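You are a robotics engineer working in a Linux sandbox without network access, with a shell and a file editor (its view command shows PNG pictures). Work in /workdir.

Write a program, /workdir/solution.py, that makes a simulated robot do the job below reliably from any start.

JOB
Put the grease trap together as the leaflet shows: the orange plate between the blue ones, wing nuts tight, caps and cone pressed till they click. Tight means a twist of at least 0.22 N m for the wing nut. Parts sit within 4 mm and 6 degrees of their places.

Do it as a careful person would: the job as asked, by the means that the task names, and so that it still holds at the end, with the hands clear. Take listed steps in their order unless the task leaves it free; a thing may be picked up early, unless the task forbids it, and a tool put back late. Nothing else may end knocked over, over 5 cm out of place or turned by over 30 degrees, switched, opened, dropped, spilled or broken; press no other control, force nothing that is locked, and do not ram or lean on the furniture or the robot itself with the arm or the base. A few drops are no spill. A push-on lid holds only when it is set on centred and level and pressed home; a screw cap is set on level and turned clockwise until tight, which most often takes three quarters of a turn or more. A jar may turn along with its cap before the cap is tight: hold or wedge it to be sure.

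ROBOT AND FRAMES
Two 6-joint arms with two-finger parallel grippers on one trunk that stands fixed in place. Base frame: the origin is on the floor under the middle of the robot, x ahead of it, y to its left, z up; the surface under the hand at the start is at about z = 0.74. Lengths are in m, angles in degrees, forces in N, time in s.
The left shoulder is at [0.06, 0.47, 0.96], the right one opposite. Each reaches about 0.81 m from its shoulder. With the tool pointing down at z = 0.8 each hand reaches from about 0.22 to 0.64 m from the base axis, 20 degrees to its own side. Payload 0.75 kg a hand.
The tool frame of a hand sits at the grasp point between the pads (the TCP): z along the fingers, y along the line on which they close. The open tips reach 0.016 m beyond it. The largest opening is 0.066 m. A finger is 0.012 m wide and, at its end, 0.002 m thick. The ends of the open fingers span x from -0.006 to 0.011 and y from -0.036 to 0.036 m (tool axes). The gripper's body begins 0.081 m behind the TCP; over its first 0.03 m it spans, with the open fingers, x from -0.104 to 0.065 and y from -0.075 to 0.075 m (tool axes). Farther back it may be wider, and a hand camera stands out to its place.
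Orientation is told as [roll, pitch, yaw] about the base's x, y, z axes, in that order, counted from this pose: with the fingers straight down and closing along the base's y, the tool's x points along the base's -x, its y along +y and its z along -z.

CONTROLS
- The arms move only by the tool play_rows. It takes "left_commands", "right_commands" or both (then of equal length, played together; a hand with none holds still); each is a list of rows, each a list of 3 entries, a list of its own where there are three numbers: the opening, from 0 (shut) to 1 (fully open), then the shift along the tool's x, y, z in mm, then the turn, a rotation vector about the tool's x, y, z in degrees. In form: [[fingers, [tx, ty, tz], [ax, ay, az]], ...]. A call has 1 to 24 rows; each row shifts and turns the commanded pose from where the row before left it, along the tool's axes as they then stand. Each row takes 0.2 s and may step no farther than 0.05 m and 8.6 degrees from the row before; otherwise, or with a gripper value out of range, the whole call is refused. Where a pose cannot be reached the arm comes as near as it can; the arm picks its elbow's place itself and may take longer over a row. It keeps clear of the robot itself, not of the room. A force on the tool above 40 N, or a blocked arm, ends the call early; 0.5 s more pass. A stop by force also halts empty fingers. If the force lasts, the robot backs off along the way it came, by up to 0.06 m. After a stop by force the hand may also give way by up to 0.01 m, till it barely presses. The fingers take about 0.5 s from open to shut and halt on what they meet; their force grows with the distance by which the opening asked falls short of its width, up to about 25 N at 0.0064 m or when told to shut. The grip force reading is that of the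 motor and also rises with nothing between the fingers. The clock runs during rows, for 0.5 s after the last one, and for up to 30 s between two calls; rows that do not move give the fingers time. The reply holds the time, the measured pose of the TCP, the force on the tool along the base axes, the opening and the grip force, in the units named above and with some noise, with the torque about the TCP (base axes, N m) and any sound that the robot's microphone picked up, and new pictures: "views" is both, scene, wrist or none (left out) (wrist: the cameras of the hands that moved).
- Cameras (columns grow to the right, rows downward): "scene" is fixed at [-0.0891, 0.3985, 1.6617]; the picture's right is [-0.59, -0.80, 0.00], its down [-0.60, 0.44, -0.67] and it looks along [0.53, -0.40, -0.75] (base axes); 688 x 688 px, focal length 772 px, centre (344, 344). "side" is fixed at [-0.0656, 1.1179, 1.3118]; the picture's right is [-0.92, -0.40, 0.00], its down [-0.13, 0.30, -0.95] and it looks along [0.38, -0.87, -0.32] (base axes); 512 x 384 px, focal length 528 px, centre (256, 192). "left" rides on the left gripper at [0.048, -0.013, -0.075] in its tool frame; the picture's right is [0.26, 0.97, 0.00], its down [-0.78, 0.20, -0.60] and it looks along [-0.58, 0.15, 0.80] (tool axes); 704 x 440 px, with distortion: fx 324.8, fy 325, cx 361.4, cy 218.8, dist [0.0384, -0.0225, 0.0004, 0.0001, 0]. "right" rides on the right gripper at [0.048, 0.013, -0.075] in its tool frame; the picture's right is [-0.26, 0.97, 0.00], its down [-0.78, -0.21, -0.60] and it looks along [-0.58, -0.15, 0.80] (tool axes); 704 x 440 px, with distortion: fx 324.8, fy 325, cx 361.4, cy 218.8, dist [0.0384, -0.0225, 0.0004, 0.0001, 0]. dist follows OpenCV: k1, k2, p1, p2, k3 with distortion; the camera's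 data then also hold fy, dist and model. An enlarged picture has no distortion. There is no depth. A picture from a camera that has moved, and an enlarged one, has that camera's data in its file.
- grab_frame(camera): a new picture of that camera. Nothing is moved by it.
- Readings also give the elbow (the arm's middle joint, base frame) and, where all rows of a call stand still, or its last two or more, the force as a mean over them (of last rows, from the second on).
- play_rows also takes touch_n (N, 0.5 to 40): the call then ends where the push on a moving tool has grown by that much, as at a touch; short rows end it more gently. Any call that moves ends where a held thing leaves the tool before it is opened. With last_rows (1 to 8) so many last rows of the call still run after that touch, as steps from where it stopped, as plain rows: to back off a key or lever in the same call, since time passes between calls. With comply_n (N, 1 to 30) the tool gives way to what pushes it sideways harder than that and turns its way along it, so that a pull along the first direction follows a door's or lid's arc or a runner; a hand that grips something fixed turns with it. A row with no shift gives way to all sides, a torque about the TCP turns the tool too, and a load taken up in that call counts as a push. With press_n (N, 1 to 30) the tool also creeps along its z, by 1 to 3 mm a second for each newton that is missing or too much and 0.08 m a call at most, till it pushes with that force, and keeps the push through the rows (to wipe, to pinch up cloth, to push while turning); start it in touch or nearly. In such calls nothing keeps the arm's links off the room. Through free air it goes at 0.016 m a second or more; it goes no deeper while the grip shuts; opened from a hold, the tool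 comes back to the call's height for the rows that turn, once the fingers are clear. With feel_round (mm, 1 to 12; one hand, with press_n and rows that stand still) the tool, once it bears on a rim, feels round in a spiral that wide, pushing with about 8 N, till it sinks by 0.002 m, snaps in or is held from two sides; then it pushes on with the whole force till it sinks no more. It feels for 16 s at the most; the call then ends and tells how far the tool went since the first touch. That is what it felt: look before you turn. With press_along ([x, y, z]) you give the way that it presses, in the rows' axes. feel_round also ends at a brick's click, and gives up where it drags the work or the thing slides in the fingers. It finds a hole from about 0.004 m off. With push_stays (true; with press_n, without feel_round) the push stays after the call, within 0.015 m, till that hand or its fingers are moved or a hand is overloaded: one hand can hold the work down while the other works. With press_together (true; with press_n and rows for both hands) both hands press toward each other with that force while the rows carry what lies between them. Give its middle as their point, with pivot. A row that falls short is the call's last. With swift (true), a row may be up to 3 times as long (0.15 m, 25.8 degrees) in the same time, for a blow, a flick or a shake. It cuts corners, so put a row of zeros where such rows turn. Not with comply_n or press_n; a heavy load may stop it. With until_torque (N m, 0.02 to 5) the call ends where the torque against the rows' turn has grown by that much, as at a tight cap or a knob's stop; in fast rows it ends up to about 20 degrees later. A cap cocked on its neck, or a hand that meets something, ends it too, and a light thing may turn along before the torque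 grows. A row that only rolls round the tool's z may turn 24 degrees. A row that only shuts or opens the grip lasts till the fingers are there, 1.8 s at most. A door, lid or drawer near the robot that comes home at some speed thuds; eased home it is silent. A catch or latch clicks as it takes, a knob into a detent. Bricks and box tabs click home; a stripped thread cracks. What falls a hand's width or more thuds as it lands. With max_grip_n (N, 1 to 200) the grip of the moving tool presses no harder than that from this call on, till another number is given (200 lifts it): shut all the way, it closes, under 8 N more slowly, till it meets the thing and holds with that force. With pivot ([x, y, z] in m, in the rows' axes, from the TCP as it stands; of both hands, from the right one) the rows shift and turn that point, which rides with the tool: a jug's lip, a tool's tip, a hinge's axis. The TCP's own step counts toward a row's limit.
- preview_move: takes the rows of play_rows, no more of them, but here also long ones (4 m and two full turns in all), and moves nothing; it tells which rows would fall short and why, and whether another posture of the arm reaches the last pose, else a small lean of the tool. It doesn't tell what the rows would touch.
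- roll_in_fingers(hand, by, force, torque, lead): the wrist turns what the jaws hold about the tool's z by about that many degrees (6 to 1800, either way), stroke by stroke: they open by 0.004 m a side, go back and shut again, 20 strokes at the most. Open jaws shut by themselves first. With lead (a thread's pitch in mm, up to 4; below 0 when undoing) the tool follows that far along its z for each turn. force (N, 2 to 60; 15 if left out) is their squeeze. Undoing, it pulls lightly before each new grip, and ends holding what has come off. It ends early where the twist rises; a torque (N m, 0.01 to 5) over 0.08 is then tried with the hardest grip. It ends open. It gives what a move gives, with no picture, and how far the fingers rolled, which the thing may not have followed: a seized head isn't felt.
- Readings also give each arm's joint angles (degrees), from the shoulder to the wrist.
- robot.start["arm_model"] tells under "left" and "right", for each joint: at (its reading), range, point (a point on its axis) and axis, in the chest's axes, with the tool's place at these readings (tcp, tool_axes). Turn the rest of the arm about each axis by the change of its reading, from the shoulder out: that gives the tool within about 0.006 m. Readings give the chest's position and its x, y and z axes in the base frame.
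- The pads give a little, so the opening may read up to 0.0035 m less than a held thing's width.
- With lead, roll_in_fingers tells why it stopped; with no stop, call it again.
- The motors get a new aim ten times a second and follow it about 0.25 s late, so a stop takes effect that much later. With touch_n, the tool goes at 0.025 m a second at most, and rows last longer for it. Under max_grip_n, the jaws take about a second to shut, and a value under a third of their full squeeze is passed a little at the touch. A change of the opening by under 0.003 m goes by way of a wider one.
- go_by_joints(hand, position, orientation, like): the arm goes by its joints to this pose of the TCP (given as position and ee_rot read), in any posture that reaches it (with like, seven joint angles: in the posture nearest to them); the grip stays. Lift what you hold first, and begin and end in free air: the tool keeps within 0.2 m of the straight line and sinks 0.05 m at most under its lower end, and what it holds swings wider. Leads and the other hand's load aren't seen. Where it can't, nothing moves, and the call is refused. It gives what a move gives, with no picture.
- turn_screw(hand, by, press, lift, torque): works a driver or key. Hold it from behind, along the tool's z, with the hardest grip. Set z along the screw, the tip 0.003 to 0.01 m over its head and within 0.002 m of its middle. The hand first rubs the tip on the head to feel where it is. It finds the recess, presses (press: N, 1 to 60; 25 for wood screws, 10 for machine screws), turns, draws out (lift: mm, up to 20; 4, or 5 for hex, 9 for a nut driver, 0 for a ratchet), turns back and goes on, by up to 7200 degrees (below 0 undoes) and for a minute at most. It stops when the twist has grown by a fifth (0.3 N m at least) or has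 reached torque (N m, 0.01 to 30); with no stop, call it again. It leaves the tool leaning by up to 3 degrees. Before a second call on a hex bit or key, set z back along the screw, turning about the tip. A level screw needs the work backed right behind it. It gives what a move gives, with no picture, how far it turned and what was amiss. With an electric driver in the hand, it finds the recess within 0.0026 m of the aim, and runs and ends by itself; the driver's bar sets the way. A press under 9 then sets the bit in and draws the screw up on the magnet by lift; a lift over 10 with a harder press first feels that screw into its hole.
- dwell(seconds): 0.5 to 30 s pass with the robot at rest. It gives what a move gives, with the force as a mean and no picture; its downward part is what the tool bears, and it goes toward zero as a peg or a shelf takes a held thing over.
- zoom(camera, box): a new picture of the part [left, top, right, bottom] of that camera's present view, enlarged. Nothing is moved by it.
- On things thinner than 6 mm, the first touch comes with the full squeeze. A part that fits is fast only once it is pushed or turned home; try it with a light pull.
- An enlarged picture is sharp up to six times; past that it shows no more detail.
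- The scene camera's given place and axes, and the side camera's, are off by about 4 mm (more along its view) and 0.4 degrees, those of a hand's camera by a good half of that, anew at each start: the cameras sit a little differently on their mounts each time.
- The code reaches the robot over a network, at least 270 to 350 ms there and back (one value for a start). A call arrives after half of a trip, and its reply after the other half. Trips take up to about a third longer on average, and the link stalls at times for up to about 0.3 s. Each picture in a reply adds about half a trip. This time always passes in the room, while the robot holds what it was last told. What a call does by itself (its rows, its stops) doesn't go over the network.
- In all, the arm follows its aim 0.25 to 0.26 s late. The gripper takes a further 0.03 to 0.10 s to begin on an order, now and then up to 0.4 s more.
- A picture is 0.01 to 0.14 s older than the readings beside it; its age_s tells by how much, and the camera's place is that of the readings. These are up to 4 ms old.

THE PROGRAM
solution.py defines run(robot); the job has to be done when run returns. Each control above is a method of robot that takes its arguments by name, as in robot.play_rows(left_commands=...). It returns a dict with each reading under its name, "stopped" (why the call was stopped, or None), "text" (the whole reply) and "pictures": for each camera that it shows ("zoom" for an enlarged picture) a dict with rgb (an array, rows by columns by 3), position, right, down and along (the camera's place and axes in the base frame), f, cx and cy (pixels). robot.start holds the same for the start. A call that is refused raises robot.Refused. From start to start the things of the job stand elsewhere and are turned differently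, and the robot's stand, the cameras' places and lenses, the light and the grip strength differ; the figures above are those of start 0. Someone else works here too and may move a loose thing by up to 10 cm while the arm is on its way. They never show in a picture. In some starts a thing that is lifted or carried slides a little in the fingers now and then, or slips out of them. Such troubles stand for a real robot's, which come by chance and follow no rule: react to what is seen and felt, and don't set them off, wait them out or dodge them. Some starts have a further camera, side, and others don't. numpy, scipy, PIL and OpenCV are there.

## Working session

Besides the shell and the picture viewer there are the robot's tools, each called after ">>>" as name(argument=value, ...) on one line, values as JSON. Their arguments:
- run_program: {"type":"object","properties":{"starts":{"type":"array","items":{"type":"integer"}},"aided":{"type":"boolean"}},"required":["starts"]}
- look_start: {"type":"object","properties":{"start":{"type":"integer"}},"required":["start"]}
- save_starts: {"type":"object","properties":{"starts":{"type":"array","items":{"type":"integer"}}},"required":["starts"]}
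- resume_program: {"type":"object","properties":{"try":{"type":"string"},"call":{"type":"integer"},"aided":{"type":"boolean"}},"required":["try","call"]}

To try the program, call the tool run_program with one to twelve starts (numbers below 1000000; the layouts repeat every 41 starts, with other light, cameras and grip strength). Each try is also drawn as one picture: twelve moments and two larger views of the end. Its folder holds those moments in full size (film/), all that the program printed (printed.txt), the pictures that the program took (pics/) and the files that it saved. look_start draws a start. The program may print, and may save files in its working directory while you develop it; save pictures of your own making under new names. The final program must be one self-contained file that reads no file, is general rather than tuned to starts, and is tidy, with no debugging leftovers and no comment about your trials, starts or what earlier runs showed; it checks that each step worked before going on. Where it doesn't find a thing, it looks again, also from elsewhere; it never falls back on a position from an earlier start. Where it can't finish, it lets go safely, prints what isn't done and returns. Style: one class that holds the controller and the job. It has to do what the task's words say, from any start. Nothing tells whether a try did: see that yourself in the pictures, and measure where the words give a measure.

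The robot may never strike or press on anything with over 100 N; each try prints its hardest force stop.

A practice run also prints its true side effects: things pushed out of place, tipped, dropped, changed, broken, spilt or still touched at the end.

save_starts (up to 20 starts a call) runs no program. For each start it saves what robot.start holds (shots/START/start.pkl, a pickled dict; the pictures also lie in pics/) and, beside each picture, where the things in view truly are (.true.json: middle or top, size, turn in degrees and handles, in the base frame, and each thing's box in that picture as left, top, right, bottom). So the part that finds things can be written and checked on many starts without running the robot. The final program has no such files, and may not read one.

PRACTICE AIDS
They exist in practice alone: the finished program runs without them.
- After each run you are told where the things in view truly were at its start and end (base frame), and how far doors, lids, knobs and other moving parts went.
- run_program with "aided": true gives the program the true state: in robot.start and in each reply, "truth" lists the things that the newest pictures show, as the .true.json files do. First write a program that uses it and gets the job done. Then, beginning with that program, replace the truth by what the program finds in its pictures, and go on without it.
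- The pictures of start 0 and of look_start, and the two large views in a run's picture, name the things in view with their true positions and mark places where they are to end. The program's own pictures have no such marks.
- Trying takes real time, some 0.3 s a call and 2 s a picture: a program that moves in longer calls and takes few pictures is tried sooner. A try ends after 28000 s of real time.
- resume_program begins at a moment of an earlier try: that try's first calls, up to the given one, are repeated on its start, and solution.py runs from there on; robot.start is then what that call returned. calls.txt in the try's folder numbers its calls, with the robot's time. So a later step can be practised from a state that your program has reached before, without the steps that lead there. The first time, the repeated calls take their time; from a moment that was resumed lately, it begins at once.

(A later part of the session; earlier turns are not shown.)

```bash
cd /workdir && cat src/d_parts.py src/e_vision.py
```

```text
# ---------------------------------------------------------------- the parts (mm, origin under the middle)

SLOTS = {"baffle in": -45, "weir": 5, "baffle out": 55}
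RIM, FLOOR, LEDGE, STUD, SOCKET, INLET, LID = 118.2, 9, 43.5, 152, 98, -92.5, 4.8
BEAD = (0, 36, 72, 108, 144, 180)


def tank_mesh():
    spout = [(15 * math.cos(a), 30.7 + 15 * math.sin(a)) for a in np.radians(np.arange(0, 360, 18))]
    solids = [tub([(133.6, 74.3, 3.5, 0), (134.2, 74.9, 4, 0.6), *rounded(134.2, 74.9, 4, RIM - 1.1, 1.3, BEAD),
                   (131.6, 72.3, 1.4, FLOOR)], STEEL),
              lathe([(21, FLOOR), (21, 30.3), (16.5, 30.3), (16.5, FLOOR + 0.3)], WHITE, SOCKET),
              slab((-114.8, 114.8), (-75, -74), (56.3, 92.4), PAPER), prism(spout, 0, 134, 163, WHITE)]
    for k in (-1, 1):
        solids += [slab((134 * k, 167.8 * k), (-29.8, 29.8), (115.5, RIM), STEEL),
                   lathe([(3.6, RIM), (3.6, 136), (2.6, 137)], STEEL, STUD * k, 12),
                   slab((-131.6, -53.5), (58.2 * k, 72.3 * k), (40, LEDGE), STEEL)]
        solids += [prism([(FLOOR, x + 2.4 * m), (107.4, x + 2.4 * m), (114.2, x + 6 * m), (114.2, x + 8.5 * m),
                          (FLOOR, x + 8.5 * m)], 1, 65.1 * k, 72.3 * k, STEEL) for x in SLOTS.values() for m in (-1, 1)]
    return mesh(*solids)


def lid_mesh():
    return mesh(slab((-168, 168), (-77, 77), (0, LID), GREEN),
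                tub([(34.9, 6.9, 2, LID), (34.9, 6.9, 2, 31.7), (32.7, 4.7, 0.1, 32.9)], GREEN),
                lathe([(13.2, LID), (13.2, 16.2), (8.5, 16.2), (8.5, LID + 0.1)], GREEN, SOCKET),
                lathe([(20.2, LID), (20.2, 20), (16.5, 20), (16.5, LID + 0.1)], GREEN, INLET))


def basket_mesh():
    return mesh(tub([*rounded(35.9, 69, 5.5, 2.5, 2.5, (-90, -60, -30, 0)), *rounded(35.9, 69, 5.5, 57, 1.9, BEAD),
                     (32.1, 65.2, 1.7, 5)], YELLOW), block(33.6, 6.2, (49.3, 67.6), 2, YELLOW))


def plate_mesh(paint, *panes):
    return mesh(block(6, 21, (85, 105.6), 2, paint), *[slab((-1.5, 1.5), y, z, paint) for y, z in panes])


def nut_mesh():
    wing = [(1, 8.8), (12.7, 20.8), (21.8, 20.5), (23.6, 15.1), (14.4, 7.4)]
    return mesh(lathe([(9.5, 0), (9.5, 14.9), (4.2, 14.9), (4.2, 1)], BLACK, sides=24),
                *[prism([(z, x * k) for z, x in wing], 1, -2.7, 2.7, BLACK) for k in (-1, 1)])


def open_fingers_mesh():
    rings = BLADE.reshape(2, 4, 3)[:, [0, 2, 3, 1]] * 1000 + [0, WIDEST * 500, 0]
    return mesh(loft(rings, BLACK), loft(rings[:, ::-1] * [1, -1, 1], BLACK))


OPEN_FINGERS = open_fingers_mesh()
SHAPES = {
    "tank": tank_mesh(), "lid": lid_mesh(), "basket": basket_mesh(), "nut": nut_mesh(),
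    "baffle": plate_mesh(BLUE, ((-70.7, 70.7), (25, 105)), ((-70.7, -56.6), (0, 25)), ((56.6, 70.7), (0, 25))),
    "weir": plate_mesh(ORANGE, ((-70.7, 70.7), (0, 70)), ((-70.7, -56.6), (70, 105)), ((56.6, 70.7), (70, 105)),
                       ((-20, 20), (70, 86))),
    "pipe": mesh(lathe([(14.6, 0), (15.5, 1.4), (15.5, 68.2), (19.6, 68.2), (19.6, 73), (15.5, 73), (15.5, 85.2),
                        (12.5, 85.2), (12.5, 1)], WHITE)),
    "cap": mesh(lathe([(20.4, 0), (20.4, 15), (18, 16.7)], RED)),
    "vent": mesh(lathe([(18.1, 0), (18.1, 15.1), (15.3, 17)], BLACK)),
    "cone": mesh(lathe([(14.9, 0), (15.9, 1.5), (15.9, 22), (26, 38), (26, 56), (22.4, 56), (22.4, 39), (12, 22),
                        (12, 1)], GREY)),
    "rack": mesh(slab((-80, 80), (-75, 75), (0, 7.5), WOOD),
                 *[prism([(7.5, x + 2 * m), (47, x + 2 * m), (54.7, x + 5.7 * m), (54.7, x + 8.1 * m), (7.5, x + 8.1 * m)],
                         1, 52 * k, 74 * k, WOOD) for x in (-55, 0, 55) for m in (-1, 1) for k in (-1, 1)]),
}
RACK_SLOTS = [frame([x, 0, 0.008]) for x in (0.055, 0, -0.055)]


def joined(*bodies):
    return mesh(*[(apply(pose, shape.points), shape.faces, shape.paints) for shape, pose in bodies])
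# ---------------------------------------------------------------- pictures

SIGHT_ERROR, SHAPE_ERROR = spread(0.0002, 0.1), 0.00015


def view_of(picture):
    """A picture without distortion, as log colours, with its camera's pose and lens."""
    axes = np.column_stack([picture["right"], picture["down"], picture["along"]])
    rgb = np.ascontiguousarray(picture["rgb"])
    return Record(rgb=rgb, smooth=cv2.GaussianBlur(rgb.astype(np.float32), (0, 0), 0.8),
                  pose=frame(picture["position"], Rotation.from_matrix(axes).as_matrix()),
                  f=float(picture["f"]), centre=np.array([picture["cx"], picture["cy"]]) - 0.5,
                  size=np.array(rgb.shape[1::-1]), blind=np.zeros(rgb.shape[:2], np.uint8))


def project(view, points):
    back = inv(view.pose)
    local = back[:3, :3] @ np.reshape(points, (-1, 3)).T + back[:3, 3:]
    pixels = local[:2] * (view.f / np.maximum(local[2], 1e-3)) + view.centre[:, None]
    return pixels.T.reshape(*np.shape(points)[:-1], 2)


def blot(view, pieces, margin):
    """Marks as blind what lies behind convex pieces, given by their corners."""
    cover = np.zeros_like(view.blind)
    for corners in pieces:
        depth = apply(inv(view.pose), corners)[:, 2] - 0.004
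        i, j = np.nonzero((depth[:, None] > 0) & (depth <= 0))
        cuts = corners[i] + (corners[j] - corners[i]) * (depth[i] / (depth[i] - depth[j]))[:, None]
        if depth.max() > 0:
            pixels = np.clip(project(view, np.vstack([corners[depth > 0], cuts])), -3e4, 3e4)
            cv2.fillConvexPoly(cover, cv2.convexHull(np.rint(pixels).astype(np.int32)), 1)
    view.blind |= cv2.dilate(cover, np.ones((2 * margin + 1,) * 2, np.uint8))


def ground(view, pixel, height):
    """Where the ray through a pixel meets a level plane."""
    ray = view.pose[:3, :3] @ np.r_[(np.asarray(pixel) - view.centre) / view.f, 1]
    return view.pose[:3, 3] + ray * (height - view.pose[2, 3]) / min(ray[2], -1e-3)


def cast(view, bodies, pixels):
    """Depth, paint, normal and body of the first surface behind each pixel."""
    rays = np.c_[(pixels - view.centre) / view.f, np.ones(len(pixels))].astype(np.float32)
    hit = Record(depth=np.full(len(rays), np.inf), paint=np.full(len(rays), NOTHING),
                 normal=np.zeros((len(rays), 3)), body=np.full(len(rays), -1))
    for number, (shape, pose) in enumerate(bodies):
        T = inv(view.pose) @ pose
        points = apply(T, shape.points)
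        near = np.arange(len(rays))
        if points[:, 2].min() > 0:
            flat = points[:, :2] / points[:, 2:]
            near = near[((rays[:, :2] >= flat.min(0)) & (rays[:, :2] <= flat.max(0))).all(1)]
        if not len(near):
            continue
        corner = points[shape.faces]
        sides = np.cross(corner, np.roll(corner, -1, 1))
        volume = np.sum(sides[:, 0] * corner[:, 2], 1)
        front = np.flatnonzero(volume < 0)
        sides = sides[front]
        planes = sides.astype(np.float32)
        inside = rays[near] @ planes[:, 0].T <= 0
        inside &= rays[near] @ planes[:, 1].T <= 0
        i, j = np.nonzero(inside)
        i = near[i]
        third = np.sum(rays[i] * planes[j, 2], 1) <= 0
        i, j = i[third], j[third]
        depth = volume[front[j]] / np.minimum(np.sum(rays[i] * sides[j].sum(1), 1), -1e-15)
        order = np.argsort(-depth)
        order = order[depth[order] < hit.depth[i[order]]]
        i, face = i[order], front[j[order]]
        hit.depth[i], hit.paint[i], hit.body[i] = depth[order], shape.paints[face], number
        hit.normal[i] = shape.normals[face] @ T[:3, :3].T
    return hit


def contour(view, shape, pose, others=(), count=500):
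    """Points on the edges of a shape that the view shows, with the paint on either side."""
    points = apply(pose, shape.points)
    eye = view.pose[:3, 3]
    normals = shape.normals @ pose[:3, :3].T
    facing = np.sum(normals * (eye - points[shape.faces[:, 0]]), 1) > 0
    one, two = facing[shape.beside].T
    depth = (points - eye) @ view.pose[:3, 2]
    edges = np.flatnonzero(((one != two) | (one & shape.sharp)) & (depth[shape.ends].min(1) > 0.01))
    a, b = (project(view, points[shape.ends[edges, k]]) for k in (0, 1))
    length = np.linalg.norm(b - a, axis=1) + 1e-9
    shown = length * ((np.maximum(a, b) > 0) & (np.minimum(a, b) < view.size)).all(1)
    total = np.cumsum(shown)
    marks = np.arange(1.0, total[-1] if len(total) else 0, max(3.0, np.minimum(shown, 700).sum() / (2 * count)))
    k = np.searchsorted(total, marks)
    share = (total[k] - marks) / length[k]
    ends = shape.ends[edges[k]]
    share = share / depth[ends[:, 1]] / (share / depth[ends[:, 1]] + (1 - share) / depth[ends[:, 0]])
    at = points[ends[:, 0]] + share[:, None] * (points[ends[:, 1]] - points[ends[:, 0]])
    pixel, across = project(view, at), (b - a)[k, ::-1] * [1, -1] / length[k, None]
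    within = np.flatnonzero(((pixel > 4) & (pixel < view.size - 5)).all(1))
    within = within[view.blind[tuple(pixel[within].astype(int).T[::-1])] == 0]
    at, pixel, across, ends, share = (v[within] for v in (at, pixel, across, ends, share))
    hit = cast(view, [(shape, pose), *others], np.vstack([pixel - 0.6 * across, pixel + 0.6 * across]))
    n, own = len(at), (at - eye) @ view.pose[:3, 2]
    depth, paint, body = hit.depth.reshape(2, n), hit.paint.reshape(2, n), hit.body.reshape(2, n)
    slack = 0.0005 + 4 * own / view.f
    seen = (depth > own - slack).all(0) & (body == 0).any(0)
    flush = ((np.sum(hit.normal[:n] * hit.normal[n:], 1) > 0.9) & (paint[0] == paint[1])
             & (depth < own + 3 * slack).all(0))
    keep = seen & ~flush
    return Record(at=at[keep], pixel=pixel[keep], across=across[keep], paint=paint[:, keep],
                  ends=ends[keep], share=share[keep], noise=np.hypot(0.6, SHAPE_ERROR * view.f / own[keep]))


def colours(rgb):
    """Log brightness and two log colour ratios."""
    r, g, b = np.moveaxis(np.log(np.asarray(rgb, np.float32) + 12), -1, 0)
    return np.stack([np.log(np.sum(rgb, -1) / 3 + 12), (r - g) * 0.707, (r + g - 2 * b) * 0.408], -1)


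def crossings(view, line, reach):
    """For each contour point, the offsets (px) and merits of the picture's edges that cross its normal."""
    steps = np.arange(-reach - 2, reach + 3, dtype=np.float32)
    along = line.across[:, ::-1] * [1, -1]
    rgb = 0
    for side in (-2, 0, 2):
        grid = (line.pixel + side * along)[:, None] + steps[None, :, None] * line.across[:, None]
        rgb = rgb + cv2.remap(view.smooth, grid.astype(np.float32), None, cv2.INTER_LINEAR,
                              borderMode=cv2.BORDER_REPLICATE) / 3
    slope, level = rgb[:, 2:] - rgb[:, :-2], (rgb[:, 2:] + rgb[:, :-2]) / 2
    change = colours(level + slope / 2) - colours(level - slope / 2)
    expected = colours(PAINTS[line.paint[1]]) - colours(PAINTS[line.paint[0]])
    hue = np.linalg.norm(expected[:, 1:], axis=1)[:, None]
    tint = np.maximum(np.einsum("nlc,nc->nl", change[..., 1:], expected[:, 1:]) / (hue + 1e-6), 0)
    light = change[..., 0]
    grey = np.where(np.abs(expected[:, :1]) > 0.45, np.maximum(light * np.sign(expected[:, :1]), 0), np.abs(light))
    strength = np.where(hue > 0.25, tint + np.minimum(np.abs(light), 3 * tint), grey)
    steepness = np.linalg.norm(slope, axis=2)
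    low, mid, high = steepness[:, :-2], steepness[:, 1:-1], steepness[:, 2:]
    merit = np.where((mid > low) & (mid >= high), strength[:, 1:-1], 0)
    grid = (line.pixel[:, None] + steps[None, 2:-2, None] * line.across[:, None]).astype(np.float32)
    merit[cv2.remap(view.blind, grid, None, cv2.INTER_NEAREST) > 0] = 0
    offset = steps[2:-2] + np.clip((high - low) / (2 * (2 * mid - low - high) + 1e-9), -0.5, 0.5)
    merit = merit ** 2 / (merit ** 2 + np.where(hue > 0.25, 0.15, 0.07) ** 2)
    return offset, merit


def leverage(view, line, pivot):
    """Pixels that each contour point moves along its normal for a shift and turn about the pivot."""
    local = apply(inv(view.pose), line.at)
    pull = np.c_[line.across, -np.sum(line.across * local[:, :2], 1) / local[:, 2]] * view.f / local[:, 2:]
    pull = pull @ view.pose[:3, :3].T
    return np.c_[pull, np.cross(line.at - pivot, pull)]


def scatter_search(gain, merit, start, width):
    """The best of many trial steps, drawn ever closer round the leading ones."""
    random = np.random.default_rng(0)
    pick = np.linspace(0, len(gain) - 1, min(len(gain), 350)).astype(int)
    gain, reach = gain[pick], merit.shape[1] // 2
    trials = random.standard_normal((2500, len(start))) * width
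    trials[0] = 0
    scale = max(np.sqrt(np.mean(np.sum(gain ** 2, 1))) * width, 1.0)
    shape = np.linalg.cholesky(np.linalg.inv(gain.T @ gain / len(gain) + np.eye(len(start)) * (scale / width) ** 2 / 9))
    for blur in np.geomspace(max(scale / 5, 1.5), 1.2, 5):
        span = int(2.5 * blur)
        table = np.zeros((len(pick), 2 * (reach + span) + 3), np.float32)
        for k in range(-span, span + 1):
            part = table[:, 1 + span + k:1 + span + k + merit.shape[1]]
            np.maximum(part, merit[pick] * math.exp(-0.5 * (k / blur) ** 2), out=part)
        column = np.clip(np.rint(trials @ gain.T).astype(int) + reach + span + 1, 0, table.shape[1] - 1)
        score = table[np.arange(len(pick)), column].mean(1) - 0.004 * np.sum((start + trials) ** 2, 1)
        best = trials[np.argsort(-score)[:40]]
        trials = np.vstack([best, np.repeat(best, 30, 0) + random.standard_normal((1200, len(start))) @ shape.T * blur * 0.7])
    return best[0]


def fit(views, shape, guess, root, others=(), pivot=None, rounds=3):
    """The pose near `guess` at which the shape's edges lie on those of the pictures.

    `root` is the root of the guess's covariance about the pivot. The result holds the pose, the share
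    of edge points that found an edge (match), their number, and what the pictures tell (information).
    """
    pivot = guess[:3, 3] if pivot is None else pivot
    root = root[:, np.abs(root).sum(0) > 0]
    z = np.zeros(root.shape[1])
    result = Record(pose=guess, match=0.0, count=0, information=np.zeros((6, 6)), step=np.zeros(6))
    for stage in range(rounds):
        pose = twist(root @ z, pivot) @ guess
        lines = [(v, contour(v, shape, pose, others)) for v in views]
        lines = [(v, line) for v, line in lines if len(line.at)]
        if sum(len(line.at) for _, line in lines) < 12:
            return result
        lever = np.vstack([leverage(v, line, pivot + root[:3] @ z) for v, line in lines])
        gain = lever @ root
        width = 1.0 if stage == 0 else 0.25
        search = stage < rounds - 1
        reach = int(np.clip(2.6 * width * np.sqrt(np.mean(np.sum(gain ** 2, 1))), 6, 110)) if search else 6
        offset, merit = (np.vstack(v) for v in zip(*[crossings(v, line, reach) for v, line in lines]))
        step = scatter_search(gain, merit, z, width) if search else np.zeros_like(z)
        rows, noise = np.arange(len(gain)), np.concatenate([line.noise for _, line in lines])
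        for blur in (2.0, 1.6, 1.3, 1.1, 1.0, 1.0):
            miss = offset - (gain @ step)[:, None]
            vote = merit * np.exp(-0.5 * (miss / (2.1 * noise[:, None] * blur)) ** 2)
            best = vote.argmax(1)
            weight = vote[rows, best] / (noise ** 2 * max(1.0, len(gain) / 100))
            normal = gain.T * weight @ gain + np.eye(len(z))
            step = step + np.linalg.solve(normal, gain.T @ (weight * miss[rows, best]) - (z + step))
        z = z + step
        result = Record(pose=twist(root @ z, pivot) @ guess, match=float(vote[rows, best].mean()), count=len(gain),
                        information=lever.T * weight @ lever, step=root @ z)
    return result
```

```bash
cd /workdir && cat src/e_where.py
```

```text
# ---------------------------------------------------------------- searching a picture

WORK_AREA = np.array([[0.18, -0.85], [0.9, 0.75]])
FIND_ERROR = spread([0.007, 0.007, 0.0003], [0.05, 0.05, 6])
THINGS = ("tank", "rack", "lid", "basket", "baffle in", "baffle out", "weir", "cone", "cap", "pipe", "vent",
          "nut in", "nut out")
UPRIGHT = np.eye(4)
RESTS = {"tank": [(UPRIGHT, 360)], "rack": [(UPRIGHT, 360)], "lid": [(UPRIGHT, 180)], "basket": [(UPRIGHT, 180)],
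         "baffle": [(UPRIGHT, 180)], "weir": [(UPRIGHT, 180)], "cone": [(UPRIGHT, 0)], "cap": [(UPRIGHT, 0)],
         "pipe": [(UPRIGHT, 0)], "vent": [(UPRIGHT, 0)], "nut": [(UPRIGHT, 180)]}
LOOKOUTS = {hand: [frame([x, y * SIDE[hand], 0.99], attitude(azimuth * SIDE[hand], -10))
                   for x, y, azimuth in ((0.33, 0.12, -25), (0.33, 0.42, 0), (0.48, 0.25, -60))] for hand in HANDS}


def box_round(shape, pose, margin=0.01):
    return apply(pose, corners(*np.c_[shape.low - margin, shape.high + margin] * 1000))


def area_grid(area, step, height=BENCH):
    spots = np.mgrid[area[0, 0]:area[1, 0]:step, area[0, 1]:area[1, 1]:step].reshape(2, -1).T
    return np.c_[spots, np.full(len(spots), height)]


def sample(view, table, points, layer=None):
    """What a table over the picture's pixels holds at these points; its frame stands for all outside."""
    pixels = project(view, points)
    column, row = (np.clip(pixels[..., k] + 0.5, 0, view.size[k] - 1).astype(np.int32) for k in (0, 1))
    return table[row, column] if layer is None else table[layer, row, column]


def unseen(view):
    mask = np.ones(view.blind.shape, bool)
    mask[2:-2, 2:-2] = view.blind[2:-2, 2:-2] > 0
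    return mask


def paint_tables(view, paints):
    """How well each pixel suits each of these paints, judged against the colour of the bench."""
    colour = colours(view.smooth)
    spots = area_grid(np.array([[0.3, -0.55], [0.7, 0.55]]), 0.01)
    bench = sample(view, colour, spots)[~sample(view, unseen(view), spots)]
    bench = bench[np.linalg.norm(bench[:, 1:], axis=1) < 0.25]
    colour = colour - (np.median(bench, 0) if len(bench) > 20 else colours(PAINTS[NOTHING]))
    tables = np.zeros((len(PAINTS), *view.blind.shape), np.float32)
    for paint in paints:
        light, *tint = colours(PAINTS[paint]) - colours(PAINTS[NOTHING])
        depth = np.linalg.norm(tint)
        share = np.clip(colour[..., 1:] @ tint / (depth ** 2 + 1e-6), 0.55, 1.5)[..., None]
        table = np.exp(-np.sum((colour[..., 1:] - share * tint) ** 2, -1) / (0.09 + 0.15 * depth) ** 2)
        if depth < 0.2 and abs(light) > 0.3:
            table *= np.clip(colour[..., 0] / (0.35 * light) * 0.8 + 0.2, 0, 1)
        tables[paint] = np.where(unseen(view), 0.4, table)
    return tables


def edge_tables(view, tolerance):
    """For eight directions, how much of an edge runs across each within so many pixels of each pixel."""
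    colour = colours(view.smooth).astype(np.float32)
    gx, gy = (cv2.Sobel(colour, cv2.CV_32F, *order, scale=0.25) for order in ((1, 0), (0, 1)))
    difference_, product = np.sum(gx * gx - gy * gy, -1), np.sum(2 * gx * gy, -1)
    power = np.hypot(difference_, product)
    steepness, angle = np.sqrt(power), np.arctan2(product, difference_)
    ridge = steepness > 0.75 * cv2.dilate(steepness, np.ones((3, 3)))
    strength = ridge * power / (power + 0.06 ** 2)
    disc = cv2.getStructuringElement(cv2.MORPH_ELLIPSE, (2 * tolerance + 1,) * 2)
    tables = np.array([cv2.GaussianBlur(cv2.dilate(strength * np.maximum(np.cos(angle - k * np.pi / 4), 0) ** 2, disc),
                                        (0, 0), 0.4 * tolerance) for k in range(8)])
    return np.where(unseen(view), 0.2, tables - 0.35 * np.roll(tables, 4, 0)).astype(np.float32)


def template(shape, pose, eye, edges=70, patches=24):
    """Edge points with their directions and surface points with their paints, as seen from an eye on the x axis."""
    middle = apply(pose, shape.middle)
    along = (middle - eye) / np.linalg.norm(middle - eye)
    view = Record(pose=frame(eye, np.c_[[0, 1, 0], np.cross(along, [0, 1, 0]), along]), centre=np.full(2, 150.0),
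                  f=min(np.linalg.norm(middle - eye) * 230 / np.linalg.norm(shape.high - shape.low), 3000),
                  size=np.full(2, 300), blind=np.zeros((300, 300), np.uint8))
    line = contour(view, shape, pose, count=150)
    pick = np.linspace(0, len(line.at) - 1, edges).astype(int)
    tangent = np.diff(apply(pose, shape.points)[line.ends[pick]], axis=1)[:, 0]
    pixels = np.random.default_rng(0).uniform(30, 270, (400, 2))
    hit = cast(view, [(shape, pose)], pixels)
    rarity = 1 / np.sqrt(np.bincount(hit.paint)[hit.paint])
    chosen = np.argsort(-(hit.body == 0).astype(float) * rarity * np.linspace(1, 0, len(pixels)))[:patches]
    chosen = chosen[hit.body[chosen] == 0]
    rays = np.c_[(pixels[chosen] - view.centre) / view.f, np.ones(len(chosen))]
    return Record(at=line.at[pick], tangent=tangent / np.linalg.norm(tangent, axis=1, keepdims=True),
                  patches=apply(view.pose, rays * hit.depth[chosen, None]), paints=hit.paint[chosen])


def search(view, shape, period, area, rest, count=3):
    """The likeliest poses of a shape that lies on the bench as `rest` says and repeats every `period` degrees."""
    radius = np.linalg.norm(apply(rest, shape.points)[:, :2], axis=1).max()
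    step = float(np.clip(0.09 * radius, 0.003, 0.011))
    spots = area_grid(area, step)
    spots = spots[~sample(view, unseen(view), spots + apply(rest, shape.middle) * [0, 0, 1])]
    if not len(spots):
        return []
    toward = view.pose[:3, 3] - spots
    span = np.hypot(toward[:, 0], toward[:, 1])
    depth = np.median(toward @ -view.pose[:3, 2])
    paints = paint_tables(view, np.unique(shape.paints))
    edges = edge_tables(view, max(int(0.75 * step * view.f / depth), 1))
    facing = (toward[:, 0] + 1j * toward[:, 1]) / span

    def placed(points, which):
        flat = facing[which, None] * (points[:, 0] + 1j * points[:, 1])
        return np.stack([spots[which, :1] + flat.real, spots[which, 1:2] + flat.imag, spots[which, 2:] + points[:, 2]], -1)

    def colour_score(pattern, which, every):
        return sample(view, paints, placed(pattern.patches[::every], which), pattern.paints[::every]).mean(1)

    def edge_score(pattern, which, every):
        at = placed(pattern.at[::every], which)
        run = project(view, placed((pattern.at + 0.002 * pattern.tangent)[::every], which)) - project(view, at)
        return sample(view, edges, at, np.rint(np.arctan2(run[..., 0], -run[..., 1]) * 8 / np.pi).astype(int) % 8).mean(1)

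    found = []
    slope = np.arctan2(toward[:, 2], span)
    bands = (slope - slope.min()) // 0.45
    for band in np.unique(bands):
        within = np.flatnonzero(bands == band)
        eye = np.array([np.median(span[within]), 0, toward[0, 2]])
        for turn in np.linspace(0, period, max(int(math.radians(period) * radius / step / 1.5), 1), endpoint=False):
            pattern = template(shape, frame(axes=rz(turn)) @ rest, eye)
            which = within[colour_score(pattern, within, 5) > 0.3]
            which = which[np.argsort(-edge_score(pattern, which, 6))[:40 + len(which) // 12]]
            score = colour_score(pattern, which, 1) * edge_score(pattern, which, 1)
            found += [(score[k], which[k], turn) for k in np.argsort(-score)[:60] if score[k] > 0.15]
    best = []
    for score, k, turn in sorted(found, reverse=True):
        pose = frame(spots[k], rz(np.degrees(np.angle(facing[k])) + turn)) @ rest
        if len(best) < count and all(distance(pose, other.pose) > 0.6 * radius for other in best):
            best.append(Record(pose=pose, score=score))
    return best


def bench_edge(view, area, axis, sense):
    """How far the bench is seen to go on beyond one side of an area that is known to lie on it."""
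    colour, hidden = colours(view.smooth), unseen(view)
    line = np.full((80, 3), BENCH)
    line[:, 1 - axis] = np.linspace(*area[:, 1 - axis], len(line))
    half = 0.004 * np.eye(3)[axis]
    for edge in area[int(sense > 0), axis] + sense * np.arange(0, 0.3, 0.003):
        line[:, axis] = edge
        shown = ~(sample(view, hidden, line - half) | sample(view, hidden, line + half))
        change = sample(view, colour, line[shown] + half) - sample(view, colour, line[shown] - half)
        if shown.sum() < 12 or np.linalg.norm(np.median(change, 0)) > 0.08:
            break
    return edge
```

```bash
cd /workdir && cat src/f_plan.py
```

```text
# ---------------------------------------------------------------- grips and seats (mm)

PAD = np.array([0.0035, 0, 0.01])
TIPS = BLADE[4:]
GRIP_ERROR = spread([0.001, 0.0004, 0.001], [0.7, 2.0, 0.7])
SLIDE, NUDGE = spread([0.003, 0.0005, 0.003], [1, 6, 1]), spread([0.005, 0.005, 0.001], [0.5, 0.5, 4])
SEAT_ERROR = spread([0.0006, 0.0015, 0.0004], [0.3, 0.8, 0.5])
GAP_TO_TAKE, GAP_TO_LEAVE = 0.007, 0.004
TILTS = (0, 10, 20, 28, 35, 42, 49, -10, -20, -28, -35)
ROUND, ALONG_X, ALONG_Y = range(0, 360, 15), (0, 180), (90, 270)
IN_END, OUT_END = -1, 1


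def grip_at(tips, azimuth, tilt, back=0):
    """The tool's pose for pads that close on a part's upright axis, or `back` of it, with the tips that low."""
    height = tips + 6.5 * math.cos(math.radians(tilt)) + 5.5 * abs(math.sin(math.radians(tilt)))
    return frame(rz(azimuth) @ [-back, 0, height] / 1000, attitude(azimuth, tilt)) @ frame(-PAD)


def grips(width, tips, azimuths, back=0, cost=0.0, alike=True):
    """Families of grips, one for each tilt; the part's symmetry makes the members of a family alike."""
    return [Record(width=width / 1000, cost=cost, grips=[grip_at(tips, a, t, back * np.sign(t)) for a in group])
            for t in TILTS for group in ([azimuths] if alike else [[a] for a in azimuths])]


def squared_up(place, grip):
    """A part's place in the hand once the pads have centred and turned it."""
    place = twist(np.r_[0, 0, 0, np.cross(place[:3, :3] @ grip[:3, 1], [0, 1, 0])], PAD) @ place
    return shifted(place, [0, -apply(place @ grip, PAD)[1], 0])


def kind(families, rise, entry, gate, turns=(0,), spare=()):
    """A part's grips, and the ways it may be laid down on the bench.

    It is free `rise` over the bench and `entry` over its seat; `gate` over its seat it begins to engage.
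    """
    return Record(families=families, spare=list(spare), turns=turns,
                  rise=rise / 1000, entry=entry / 1000, gate=gate / 1000)


PLATE = kind(grips(12, 88, ALONG_Y) + grips(12, 88, ALONG_Y, 11, 0.4) + grips(12, 94.5, ALONG_Y, 11, 1.0), 60, 122, 109.3)
KINDS = {"baffle": PLATE, "weir": PLATE,
         "basket": kind(grips(12.4, 53, ALONG_X), 30, 87, 74.8, range(0, 180, 30)),
         "pipe": kind(grips(31, 74, ROUND), 30, 122, 21.3),
         "cap": kind(grips(40.8, 2.5, ROUND), 35, 50, 12),
         "lid": kind(grips(13.8, 10, ALONG_X, alike=False), 30, 32, 18.8, range(0, 360, 30)),
         "nut": kind(grips(19, 2.5, ALONG_X), 35, 28, 14, range(0, 180, 15), grips(41.6, 9, ALONG_Y, cost=1.5)),
         "cone": kind(grips(52, 39, ROUND), 30, 30, 15.2),
         "vent": kind(grips(36.2, 2.5, ROUND), 35, 28, 11.5)}


def seat(host, x, z, end, turns=(0,), tilt=55):
    """A part's place on its host, the end of the tank whose hand fits it, and how far that hand may lean."""
    return Record(host=host, end=end, tilt=tilt, places=[frame([x / 1000, 0, z / 1000], rz(turn)) for turn in turns])


SEATS = {"basket": seat("tank", INLET, LEDGE, IN_END),
         "baffle in": seat("tank", SLOTS["baffle in"], FLOOR, IN_END),
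         "baffle out": seat("tank", SLOTS["baffle out"], FLOOR, IN_END),
         "weir": seat("tank", SLOTS["weir"], FLOOR, IN_END),
         "pipe": seat("tank", SOCKET, FLOOR, OUT_END),
         "cap": seat("pipe", 0, 73, OUT_END),
         "lid": seat("tank", 0, RIM, OUT_END),
         "nut in": seat("tank", -STUD, RIM + LID, IN_END, range(0, 180, 15), tilt=5),
         "nut out": seat("tank", STUD, RIM + LID, OUT_END, range(0, 180, 15), tilt=5),
         "cone": seat("lid", INLET, LID, OUT_END),
         "vent": seat("lid", SOCKET, LID, OUT_END)}


def kind_of(name):
    return KINDS[name.split()[0]]


def shape_of(name):
    return SHAPES[name.split()[0]]


def hand_at(end, tank):
    return "left" if tank[1, 0] * end > 0 else "right"


def seats_of(name, layout):
    return [layout[SEATS[name].host] @ place for place in SEATS[name].places]


def built_up_to(name, layout):
    """The layout with all that precedes this part in its seat."""
    layout = dict(layout)
    for earlier in list(SEATS)[:list(SEATS).index(name)]:
        layout[earlier] = seats_of(earlier, layout)[0]
    return layout


def without(layout, *names):
    return {name: pose for name, pose in layout.items() if name not in names}


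# ---------------------------------------------------------------- room for the arms

FAR, STAND_FRONT, STAND_TOP = 0.03, 0.175, 0.85


@lru_cache(None)
def hand_cloud(hand, millimetres):
    """Points on a hand with this opening, and the margin that each is to keep."""
    pieces = finger_pieces(millimetres / 1000) + body_pieces(hand)
    points = np.vstack([surface(piece, ConvexHull(piece).simplices, 0.005 if k < 2 else 0.012)
                        for k, piece in enumerate(pieces)])
    return points, np.clip(0.0027 - 0.04 * points[:, 2], 0.002, 0.008)


def gap_to(layout, points, margins, gap=FAR):
    """By how much points clear the things, beyond their margins."""
    margins = np.broadcast_to(margins, len(points))
    low, high = points.min(0) - FAR, points.max(0) + FAR
    for name, pose in layout.items():
        shape = shape_of(name)
        if np.linalg.norm(pose[:3, 3] - np.clip(pose[:3, 3], low, high)) > math.hypot(shape.radius, shape.high[2]):
            continue
        local = apply(inv(pose), points)
        near = np.flatnonzero(np.abs(local - np.clip(local, shape.low, shape.high)).max(1) - margins < gap)
        if len(near):
            gap = min(gap, np.min(shape.tree.query(local[near], distance_upper_bound=FAR)[0] - margins[near]))
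    return gap


def clearance(layout, hand, tool, opening, load=()):
    """The gap that a hand, its forearm and the points that it carries leave to the bench, stand and things."""
    points, margins = hand_cloud(hand, round(opening * 1000))
    points, margins = apply(tool, np.vstack([points, *load])), np.r_[margins, [0.002] * sum(map(len, load))]
    gap = min(FAR, np.min(points[:, 2] - BENCH - margins) + 0.008,
              np.min(np.maximum(points[:, 0] - STAND_FRONT, points[:, 2] - STAND_TOP) - margins))
    if np.min(points[:, 2] - BENCH - margins) < -0.0005:
        return -FAR
    arm = chain(hand, joints_for(hand, tool))
    forearm = np.linspace(arm.points[2], arm.points[4], 16) - [0, 0, 0.04]
    return gap_to(layout, forearm, 0.0, gap_to(layout, points, margins, gap))


def strain(hand, tool):
    """How awkward a pose is for the arm; infinite where it can't take it."""
    reach = np.linalg.norm(wrist_of(hand, tool))
    if reach > REACH or tool[2, 2] > -0.55:
        return math.inf
    q = joints_for(hand, tool)
    slack = np.min(np.minimum(q - LIMITS[:, 0], LIMITS[:, 1] - q))
    if slack < 0:
        return math.inf
    return ((max(reach - 0.55, 0) / 0.04) ** 2 + (max(15 - slack, 0) / 15) ** 2 + (q[3] / 70) ** 2
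            + 0.3 * (q[5] / 100) ** 2 + (max(35 - q[4], 0) / 20) ** 2 + 3 * (1 + tool[2, 2]))


def crowding(gap):
    return 1.5 * max(1 - gap / 0.008, 0) ** 2 if gap > 0 else math.inf


def wide_for(width):
    return min(width + 2 * GAP_TO_TAKE, WIDEST)


def best_grip(layout, hand, poses, grips, opening, rise, limit):
    """The best way to have a part at one of these poses in one of these grips, if it costs under the limit."""
    best, options = None, []
    for pose in poses:
        for grip in grips:
            tool = pose @ grip
            cost = strain(hand, lifted(tool, rise))
            if cost < limit:
                options.append(Record(cost=max(cost, strain(hand, tool)), tool=tool, grip=grip))
    for option in sorted(options, key=lambda o: o.cost):
        if option.cost >= limit:
            break
        cost = option.cost + crowding(clearance(layout, hand, option.tool, opening))
        if cost < limit and clearance(layout, hand, lifted(option.tool, 0.035), opening) > 0:
            best, limit, option.cost = option, cost, cost
    return best


def plan_transfer(layout, name, hand, goals, seated=False):
    """One grip in which the hand can both take the part and set it down at one of the goals, or None."""
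    part, rest, best, limit = kind_of(name), without(layout, name), None, 10.0
    for family in part.families if seated else part.families + part.spare:
        if seated and -family.grips[0][2, 2] < math.cos(math.radians(SEATS[name].tilt)):
            continue
        wide = wide_for(family.width)
        take = best_grip(rest, hand, [layout[name]], family.grips, wide, part.rise, limit - family.cost)
        put = take and best_grip(rest, hand, goals, family.grips, family.width + 2 * GAP_TO_LEAVE,
                                 part.entry if seated else part.rise, limit - family.cost - take.cost)
        if put and clearance({name: layout[name]}, hand, take.tool, wide) > 0:
            limit = family.cost + take.cost + put.cost
            best = Record(name=name, hand=hand, grip=take.grip, width=family.width, cost=limit,
                          goal=put.tool @ inv(take.grip))
    return best


def plan_fitting(layout, name):
    return plan_transfer(layout, name, hand_at(SEATS[name].end, layout["tank"]), seats_of(name, layout), True)


def can_fit(layout, name):
    """Whether the part can be fitted from where it lies, once its turn has come."""
    return plan_fitting(built_up_to(name, layout), name) is not None


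def stretch(hand, A, B):
    """Poses from A to B by the joints, with the tool's lean going evenly from the one to the other."""
    qa, qb, poses = joints_for(hand, A), joints_for(hand, B), []
    count = int(max(distance(A, B) / 0.02, np.abs(qb - qa).max() / 4, abs(qb[0] - qa[0]) / 2.5)) + 1
    for share in np.arange(1, count + 1) / count:
        arm = chain(hand, qa + share * (qb - qa))
        up = arm.tool[:3, :3] @ (A[2, :3] + share * (B[2, :3] - A[2, :3]))
        poses.append(twist(np.r_[0, 0, 0, np.cross(up / np.linalg.norm(up), [0, 0, 1])], arm.points[4]) @ arm.tool)
    q = np.array([qa] + [joints_for(hand, pose) for pose in poses])
    if np.abs(np.diff(q, axis=0)).max() > 9 or (q[1:-1] < LIMITS[:, 0]).any() or (q[1:-1] > LIMITS[:, 1]).any():
        return [chain(hand, qa + (qb - qa) * (k + 1) / count).tool for k in range(count)]
    return poses


def plan_route(layout, hand, start, goal, opening, load=()):
    """Legs of poses that lead from start to goal over the things, as low as leaves room, or None."""
    ends = [(pose, clearance(layout, hand, pose, opening, load)) for pose in (start, goal)]
    lowest, highest = sorted((start[2, 3], goal[2, 3]))
    heights = [z for z in (*(lowest + np.arange(0, 0.3, 0.03)), highest) if z < 1.16]

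    def roomy(pose, room):
        wanted = min(room, *(gap - 0.003 + 0.15 * distance(pose, end) for end, gap in ends))
        return clearance(layout, hand, pose, opening, load) >= wanted

    for room, reach in ((0.018, REACH), (0.018, 0.5), (0.008, REACH), (0.008, 0.42)):
        for height in sorted(heights):
            above = [pose if height <= pose[2, 3] else drawn_in(hand, lifted(pose, height - pose[2, 3]), reach)
                     for pose in (start, goal)]
            stops = [start, *above, goal]
            legs = [[A, *stretch(hand, A, B)] for A, B in zip(stops, stops[1:]) if A is not B]
            poses = [pose for leg in legs for pose in leg[1:]]
            if all(strain(hand, pose) < math.inf for pose in above if pose is not start) and \
                    all(roomy(pose, room) for pose in poses[::3] + poses[1::3] + poses[2::3]):
                return legs
    return None


def out_of_view(hand, view):
    """A pose high at the arm's own side in which it hides least of the bench."""
    bench = np.mgrid[0.3:0.75:0.02, -0.7:0.6:0.02, 0.77:0.8].reshape(3, -1).T
    column, row = np.rint(project(view, bench)).astype(int).T
    shown = (column >= 0) & (row >= 0) & (column < view.size[0]) & (row < view.size[1])
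    weight = np.exp(-0.5 * (bench[shown, 1] / 0.35) ** 2)

    def hidden(tool):
        trial = Record(**vars(view) | {"blind": np.zeros_like(view.blind)})
        blot(trial, [apply(tool, piece) for piece in finger_pieces(WIDEST) + body_pieces(hand)]
             + link_pieces(chain(hand, joints_for(hand, tool))), 3)
        return trial.blind[row[shown], column[shown]] @ weight + 3 * abs(joints_for(hand, tool)[0]) / 90

    poses = [frame(SHOULDER[hand] + rz(turn) @ [reach, 0, up], attitude(turn))
             for turn in SIDE[hand] * np.arange(20, 131, 15) for reach in (0.2, 0.27, 0.34) for up in (0.0, 0.06)]
    return min((pose for pose in poses if abs(pose[1, 3]) < 0.75 and strain(hand, pose) < 3), key=hidden)


# ---------------------------------------------------------------- bringing the work within reach

STATION, WALL = np.array([0.385, 0.02]), 0.0026
RACKED = ("baffle in", "baffle out", "weir")


def plan_hold(layout, hand, way):
    """A pinch on the tank's near wall that the hand can keep all along the way, on its own half."""
    end, near = SIDE[hand] * np.sign(way[0][1, 0]), -np.sign(way[0][0, 1])
    holds = [shifted(grip_at(103, azimuth, tilt), [end * x, near * 0.0736, 0])
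             for x in (0.08, 0.088, 0.096) for azimuth in ALONG_X for tilt in (*TILTS, 54)]
    options = [(max(strain(hand, lifted(pose @ grip, 0.025)) for pose in way[::len(way) - 1]), grip) for grip in holds
               if np.min(apply(grip, hand_cloud(hand, 17)[0])[:, 0] * end) > 0.012]
    best, limit = None, 8.0
    for cost, grip in sorted(options, key=lambda o: o[0]):
        if cost < limit:
            cost += crowding(min(clearance(layout | {"tank": pose}, hand, pose @ grip, wide_for(WALL)) for pose in way))
        if cost < limit:
            best, limit = grip, cost
    return best


def plan_haul(layout, bench):
    """A way for the tank to where both arms can do their share, the pinches for it and the room that it takes."""
    start = layout["tank"]
    fixed = {name: pose for name, pose in layout.items() if name in ("rack", "lid", *RACKED)}
    spots = [np.array([x, y]) for x in np.arange(max(bench[0, 0] + 0.08, 0.29), 0.47, 0.015)
             for y in np.arange(-0.025, 0.07, 0.015)]
    spots.sort(key=lambda at: np.linalg.norm((at - STATION) * [1, 1.5]))
    tank = SHAPES["tank"].cloud
    for at in spots:
        station = frame([*at, BENCH], rz(90 * np.sign(start[1, 0])))
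        for lag in (1, 2, 4):
            way = [blend(start, station, s) for s in np.linspace(0, 1, 9)]
            way = [shifted(pose, [0, (s ** lag - s) * (at[1] - start[1, 3]), 0])
                   for s, pose in zip(np.linspace(0, 1, 9), way)]
            swept = np.vstack([apply(pose, tank) for pose in way[2:]])
            if gap_to(fixed, swept, 0.014) < 0:
                continue
            holds = {hand: plan_hold(fixed, hand, way[::2]) for hand in HANDS}
            if any(hold is None for hold in holds.values()):
                continue
            if not all(can_fit(fixed | {"tank": station}, name) for name in RACKED):
                break
            hands = [apply(pose @ holds[hand], hand_cloud(hand, 17)[0][::3]) for hand in HANDS for pose in way]
            return Record(way=way, holds=holds, swept=np.vstack([swept, *hands]))
    return None


def free_spots(layout, name, bench, keep_off, wish):
    """Lists of poses on the bench that leave a part room, spot by spot, the most wished for first."""
    points = np.vstack([apply(pose, shape_of(other).cloud) for other, pose in without(layout, name).items()] + keep_off)
    taken = cKDTree(points[points[:, 2] < BENCH + 0.125, :2])
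    spots = np.mgrid[bench[0, 0]:bench[1, 0]:0.02, bench[0, 1]:bench[1, 1]:0.02].reshape(2, -1).T
    spots = spots[taken.query(spots)[0] > 0.04]
    cloud, turns = shape_of(name).cloud, kind_of(name).turns
    outline = np.vstack([cloud[ConvexHull(cloud[:, :2]).vertices[::2]], cloud[::len(cloud) // 25]])
    room = np.zeros((len(spots), len(turns)))
    for k, turn in enumerate(turns):
        covered = spots[:, None] + (outline @ rz(turn).T)[:, :2]
        inside = ((covered > bench[0] + 0.02) & (covered < bench[1] - 0.02)).all((1, 2))
        room[inside, k] = np.minimum(taken.query(covered[inside], distance_upper_bound=0.09)[0].min(1), 0.09)
    cost = wish(spots) + 2 * (1 - room.max(1) / 0.09) ** 2
    chosen = []
    for k in np.argsort(cost):
        if room[k].max() > 0.025 and all(np.linalg.norm(spots[k] - at) > 0.035 for at in chosen):
            chosen.append(spots[k])
            yield [frame([*spots[k], BENCH], rz(turn)) for turn, own in zip(turns, room[k])
                   if own > max(0.025, room[k].max() - 0.02)]


def plan_staging(layout, name, bench, later, keep_off):
    """The next move that brings a part to a spot from which it can be fitted in the `later` layout."""
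    hand = hand_at(SEATS[name].end, later["tank"])
    movers = [h for h in (hand, OTHER[hand]) if plan_transfer(layout, name, h, [lifted(layout[name], 0.001)])]
    both = layout | {"tank later": later["tank"]}

    def handy(spots):
        reach = np.linalg.norm(spots - SHOULDER[hand][:2], axis=1)
        return (np.maximum(np.abs(reach - 0.42) - 0.07, 0) / 0.06) ** 2 + np.linalg.norm(spots - layout[name][:2, 3], axis=1)

    def between(spots):
        return 15 * np.max([np.linalg.norm(spots - SHOULDER[h][:2], axis=1) for h in HANDS], 0)

    for mover in movers:
        for goals in islice(free_spots(both, name, bench, keep_off, handy), 12):
            plan = plan_transfer(layout, name, mover, goals)
            if plan:
                after = later | {name: plan.goal}
                near = [n for n in SEATS if n in after and distance(after[n], plan.goal) < 0.2 and after[n][2, 3] < BENCH + 0.01]
                if all(can_fit(after, n) or (n != name and not can_fit(later, n)) for n in near):
                    return plan
    if movers == [OTHER[hand]]:
        for goals in islice(free_spots(layout, name, bench, [], between), 12):
            plan = plan_transfer(layout, name, OTHER[hand], goals)
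            if plan and plan_transfer(layout | {name: plan.goal}, name, hand, [lifted(plan.goal, 0.001)]):
                return plan
    return None
```

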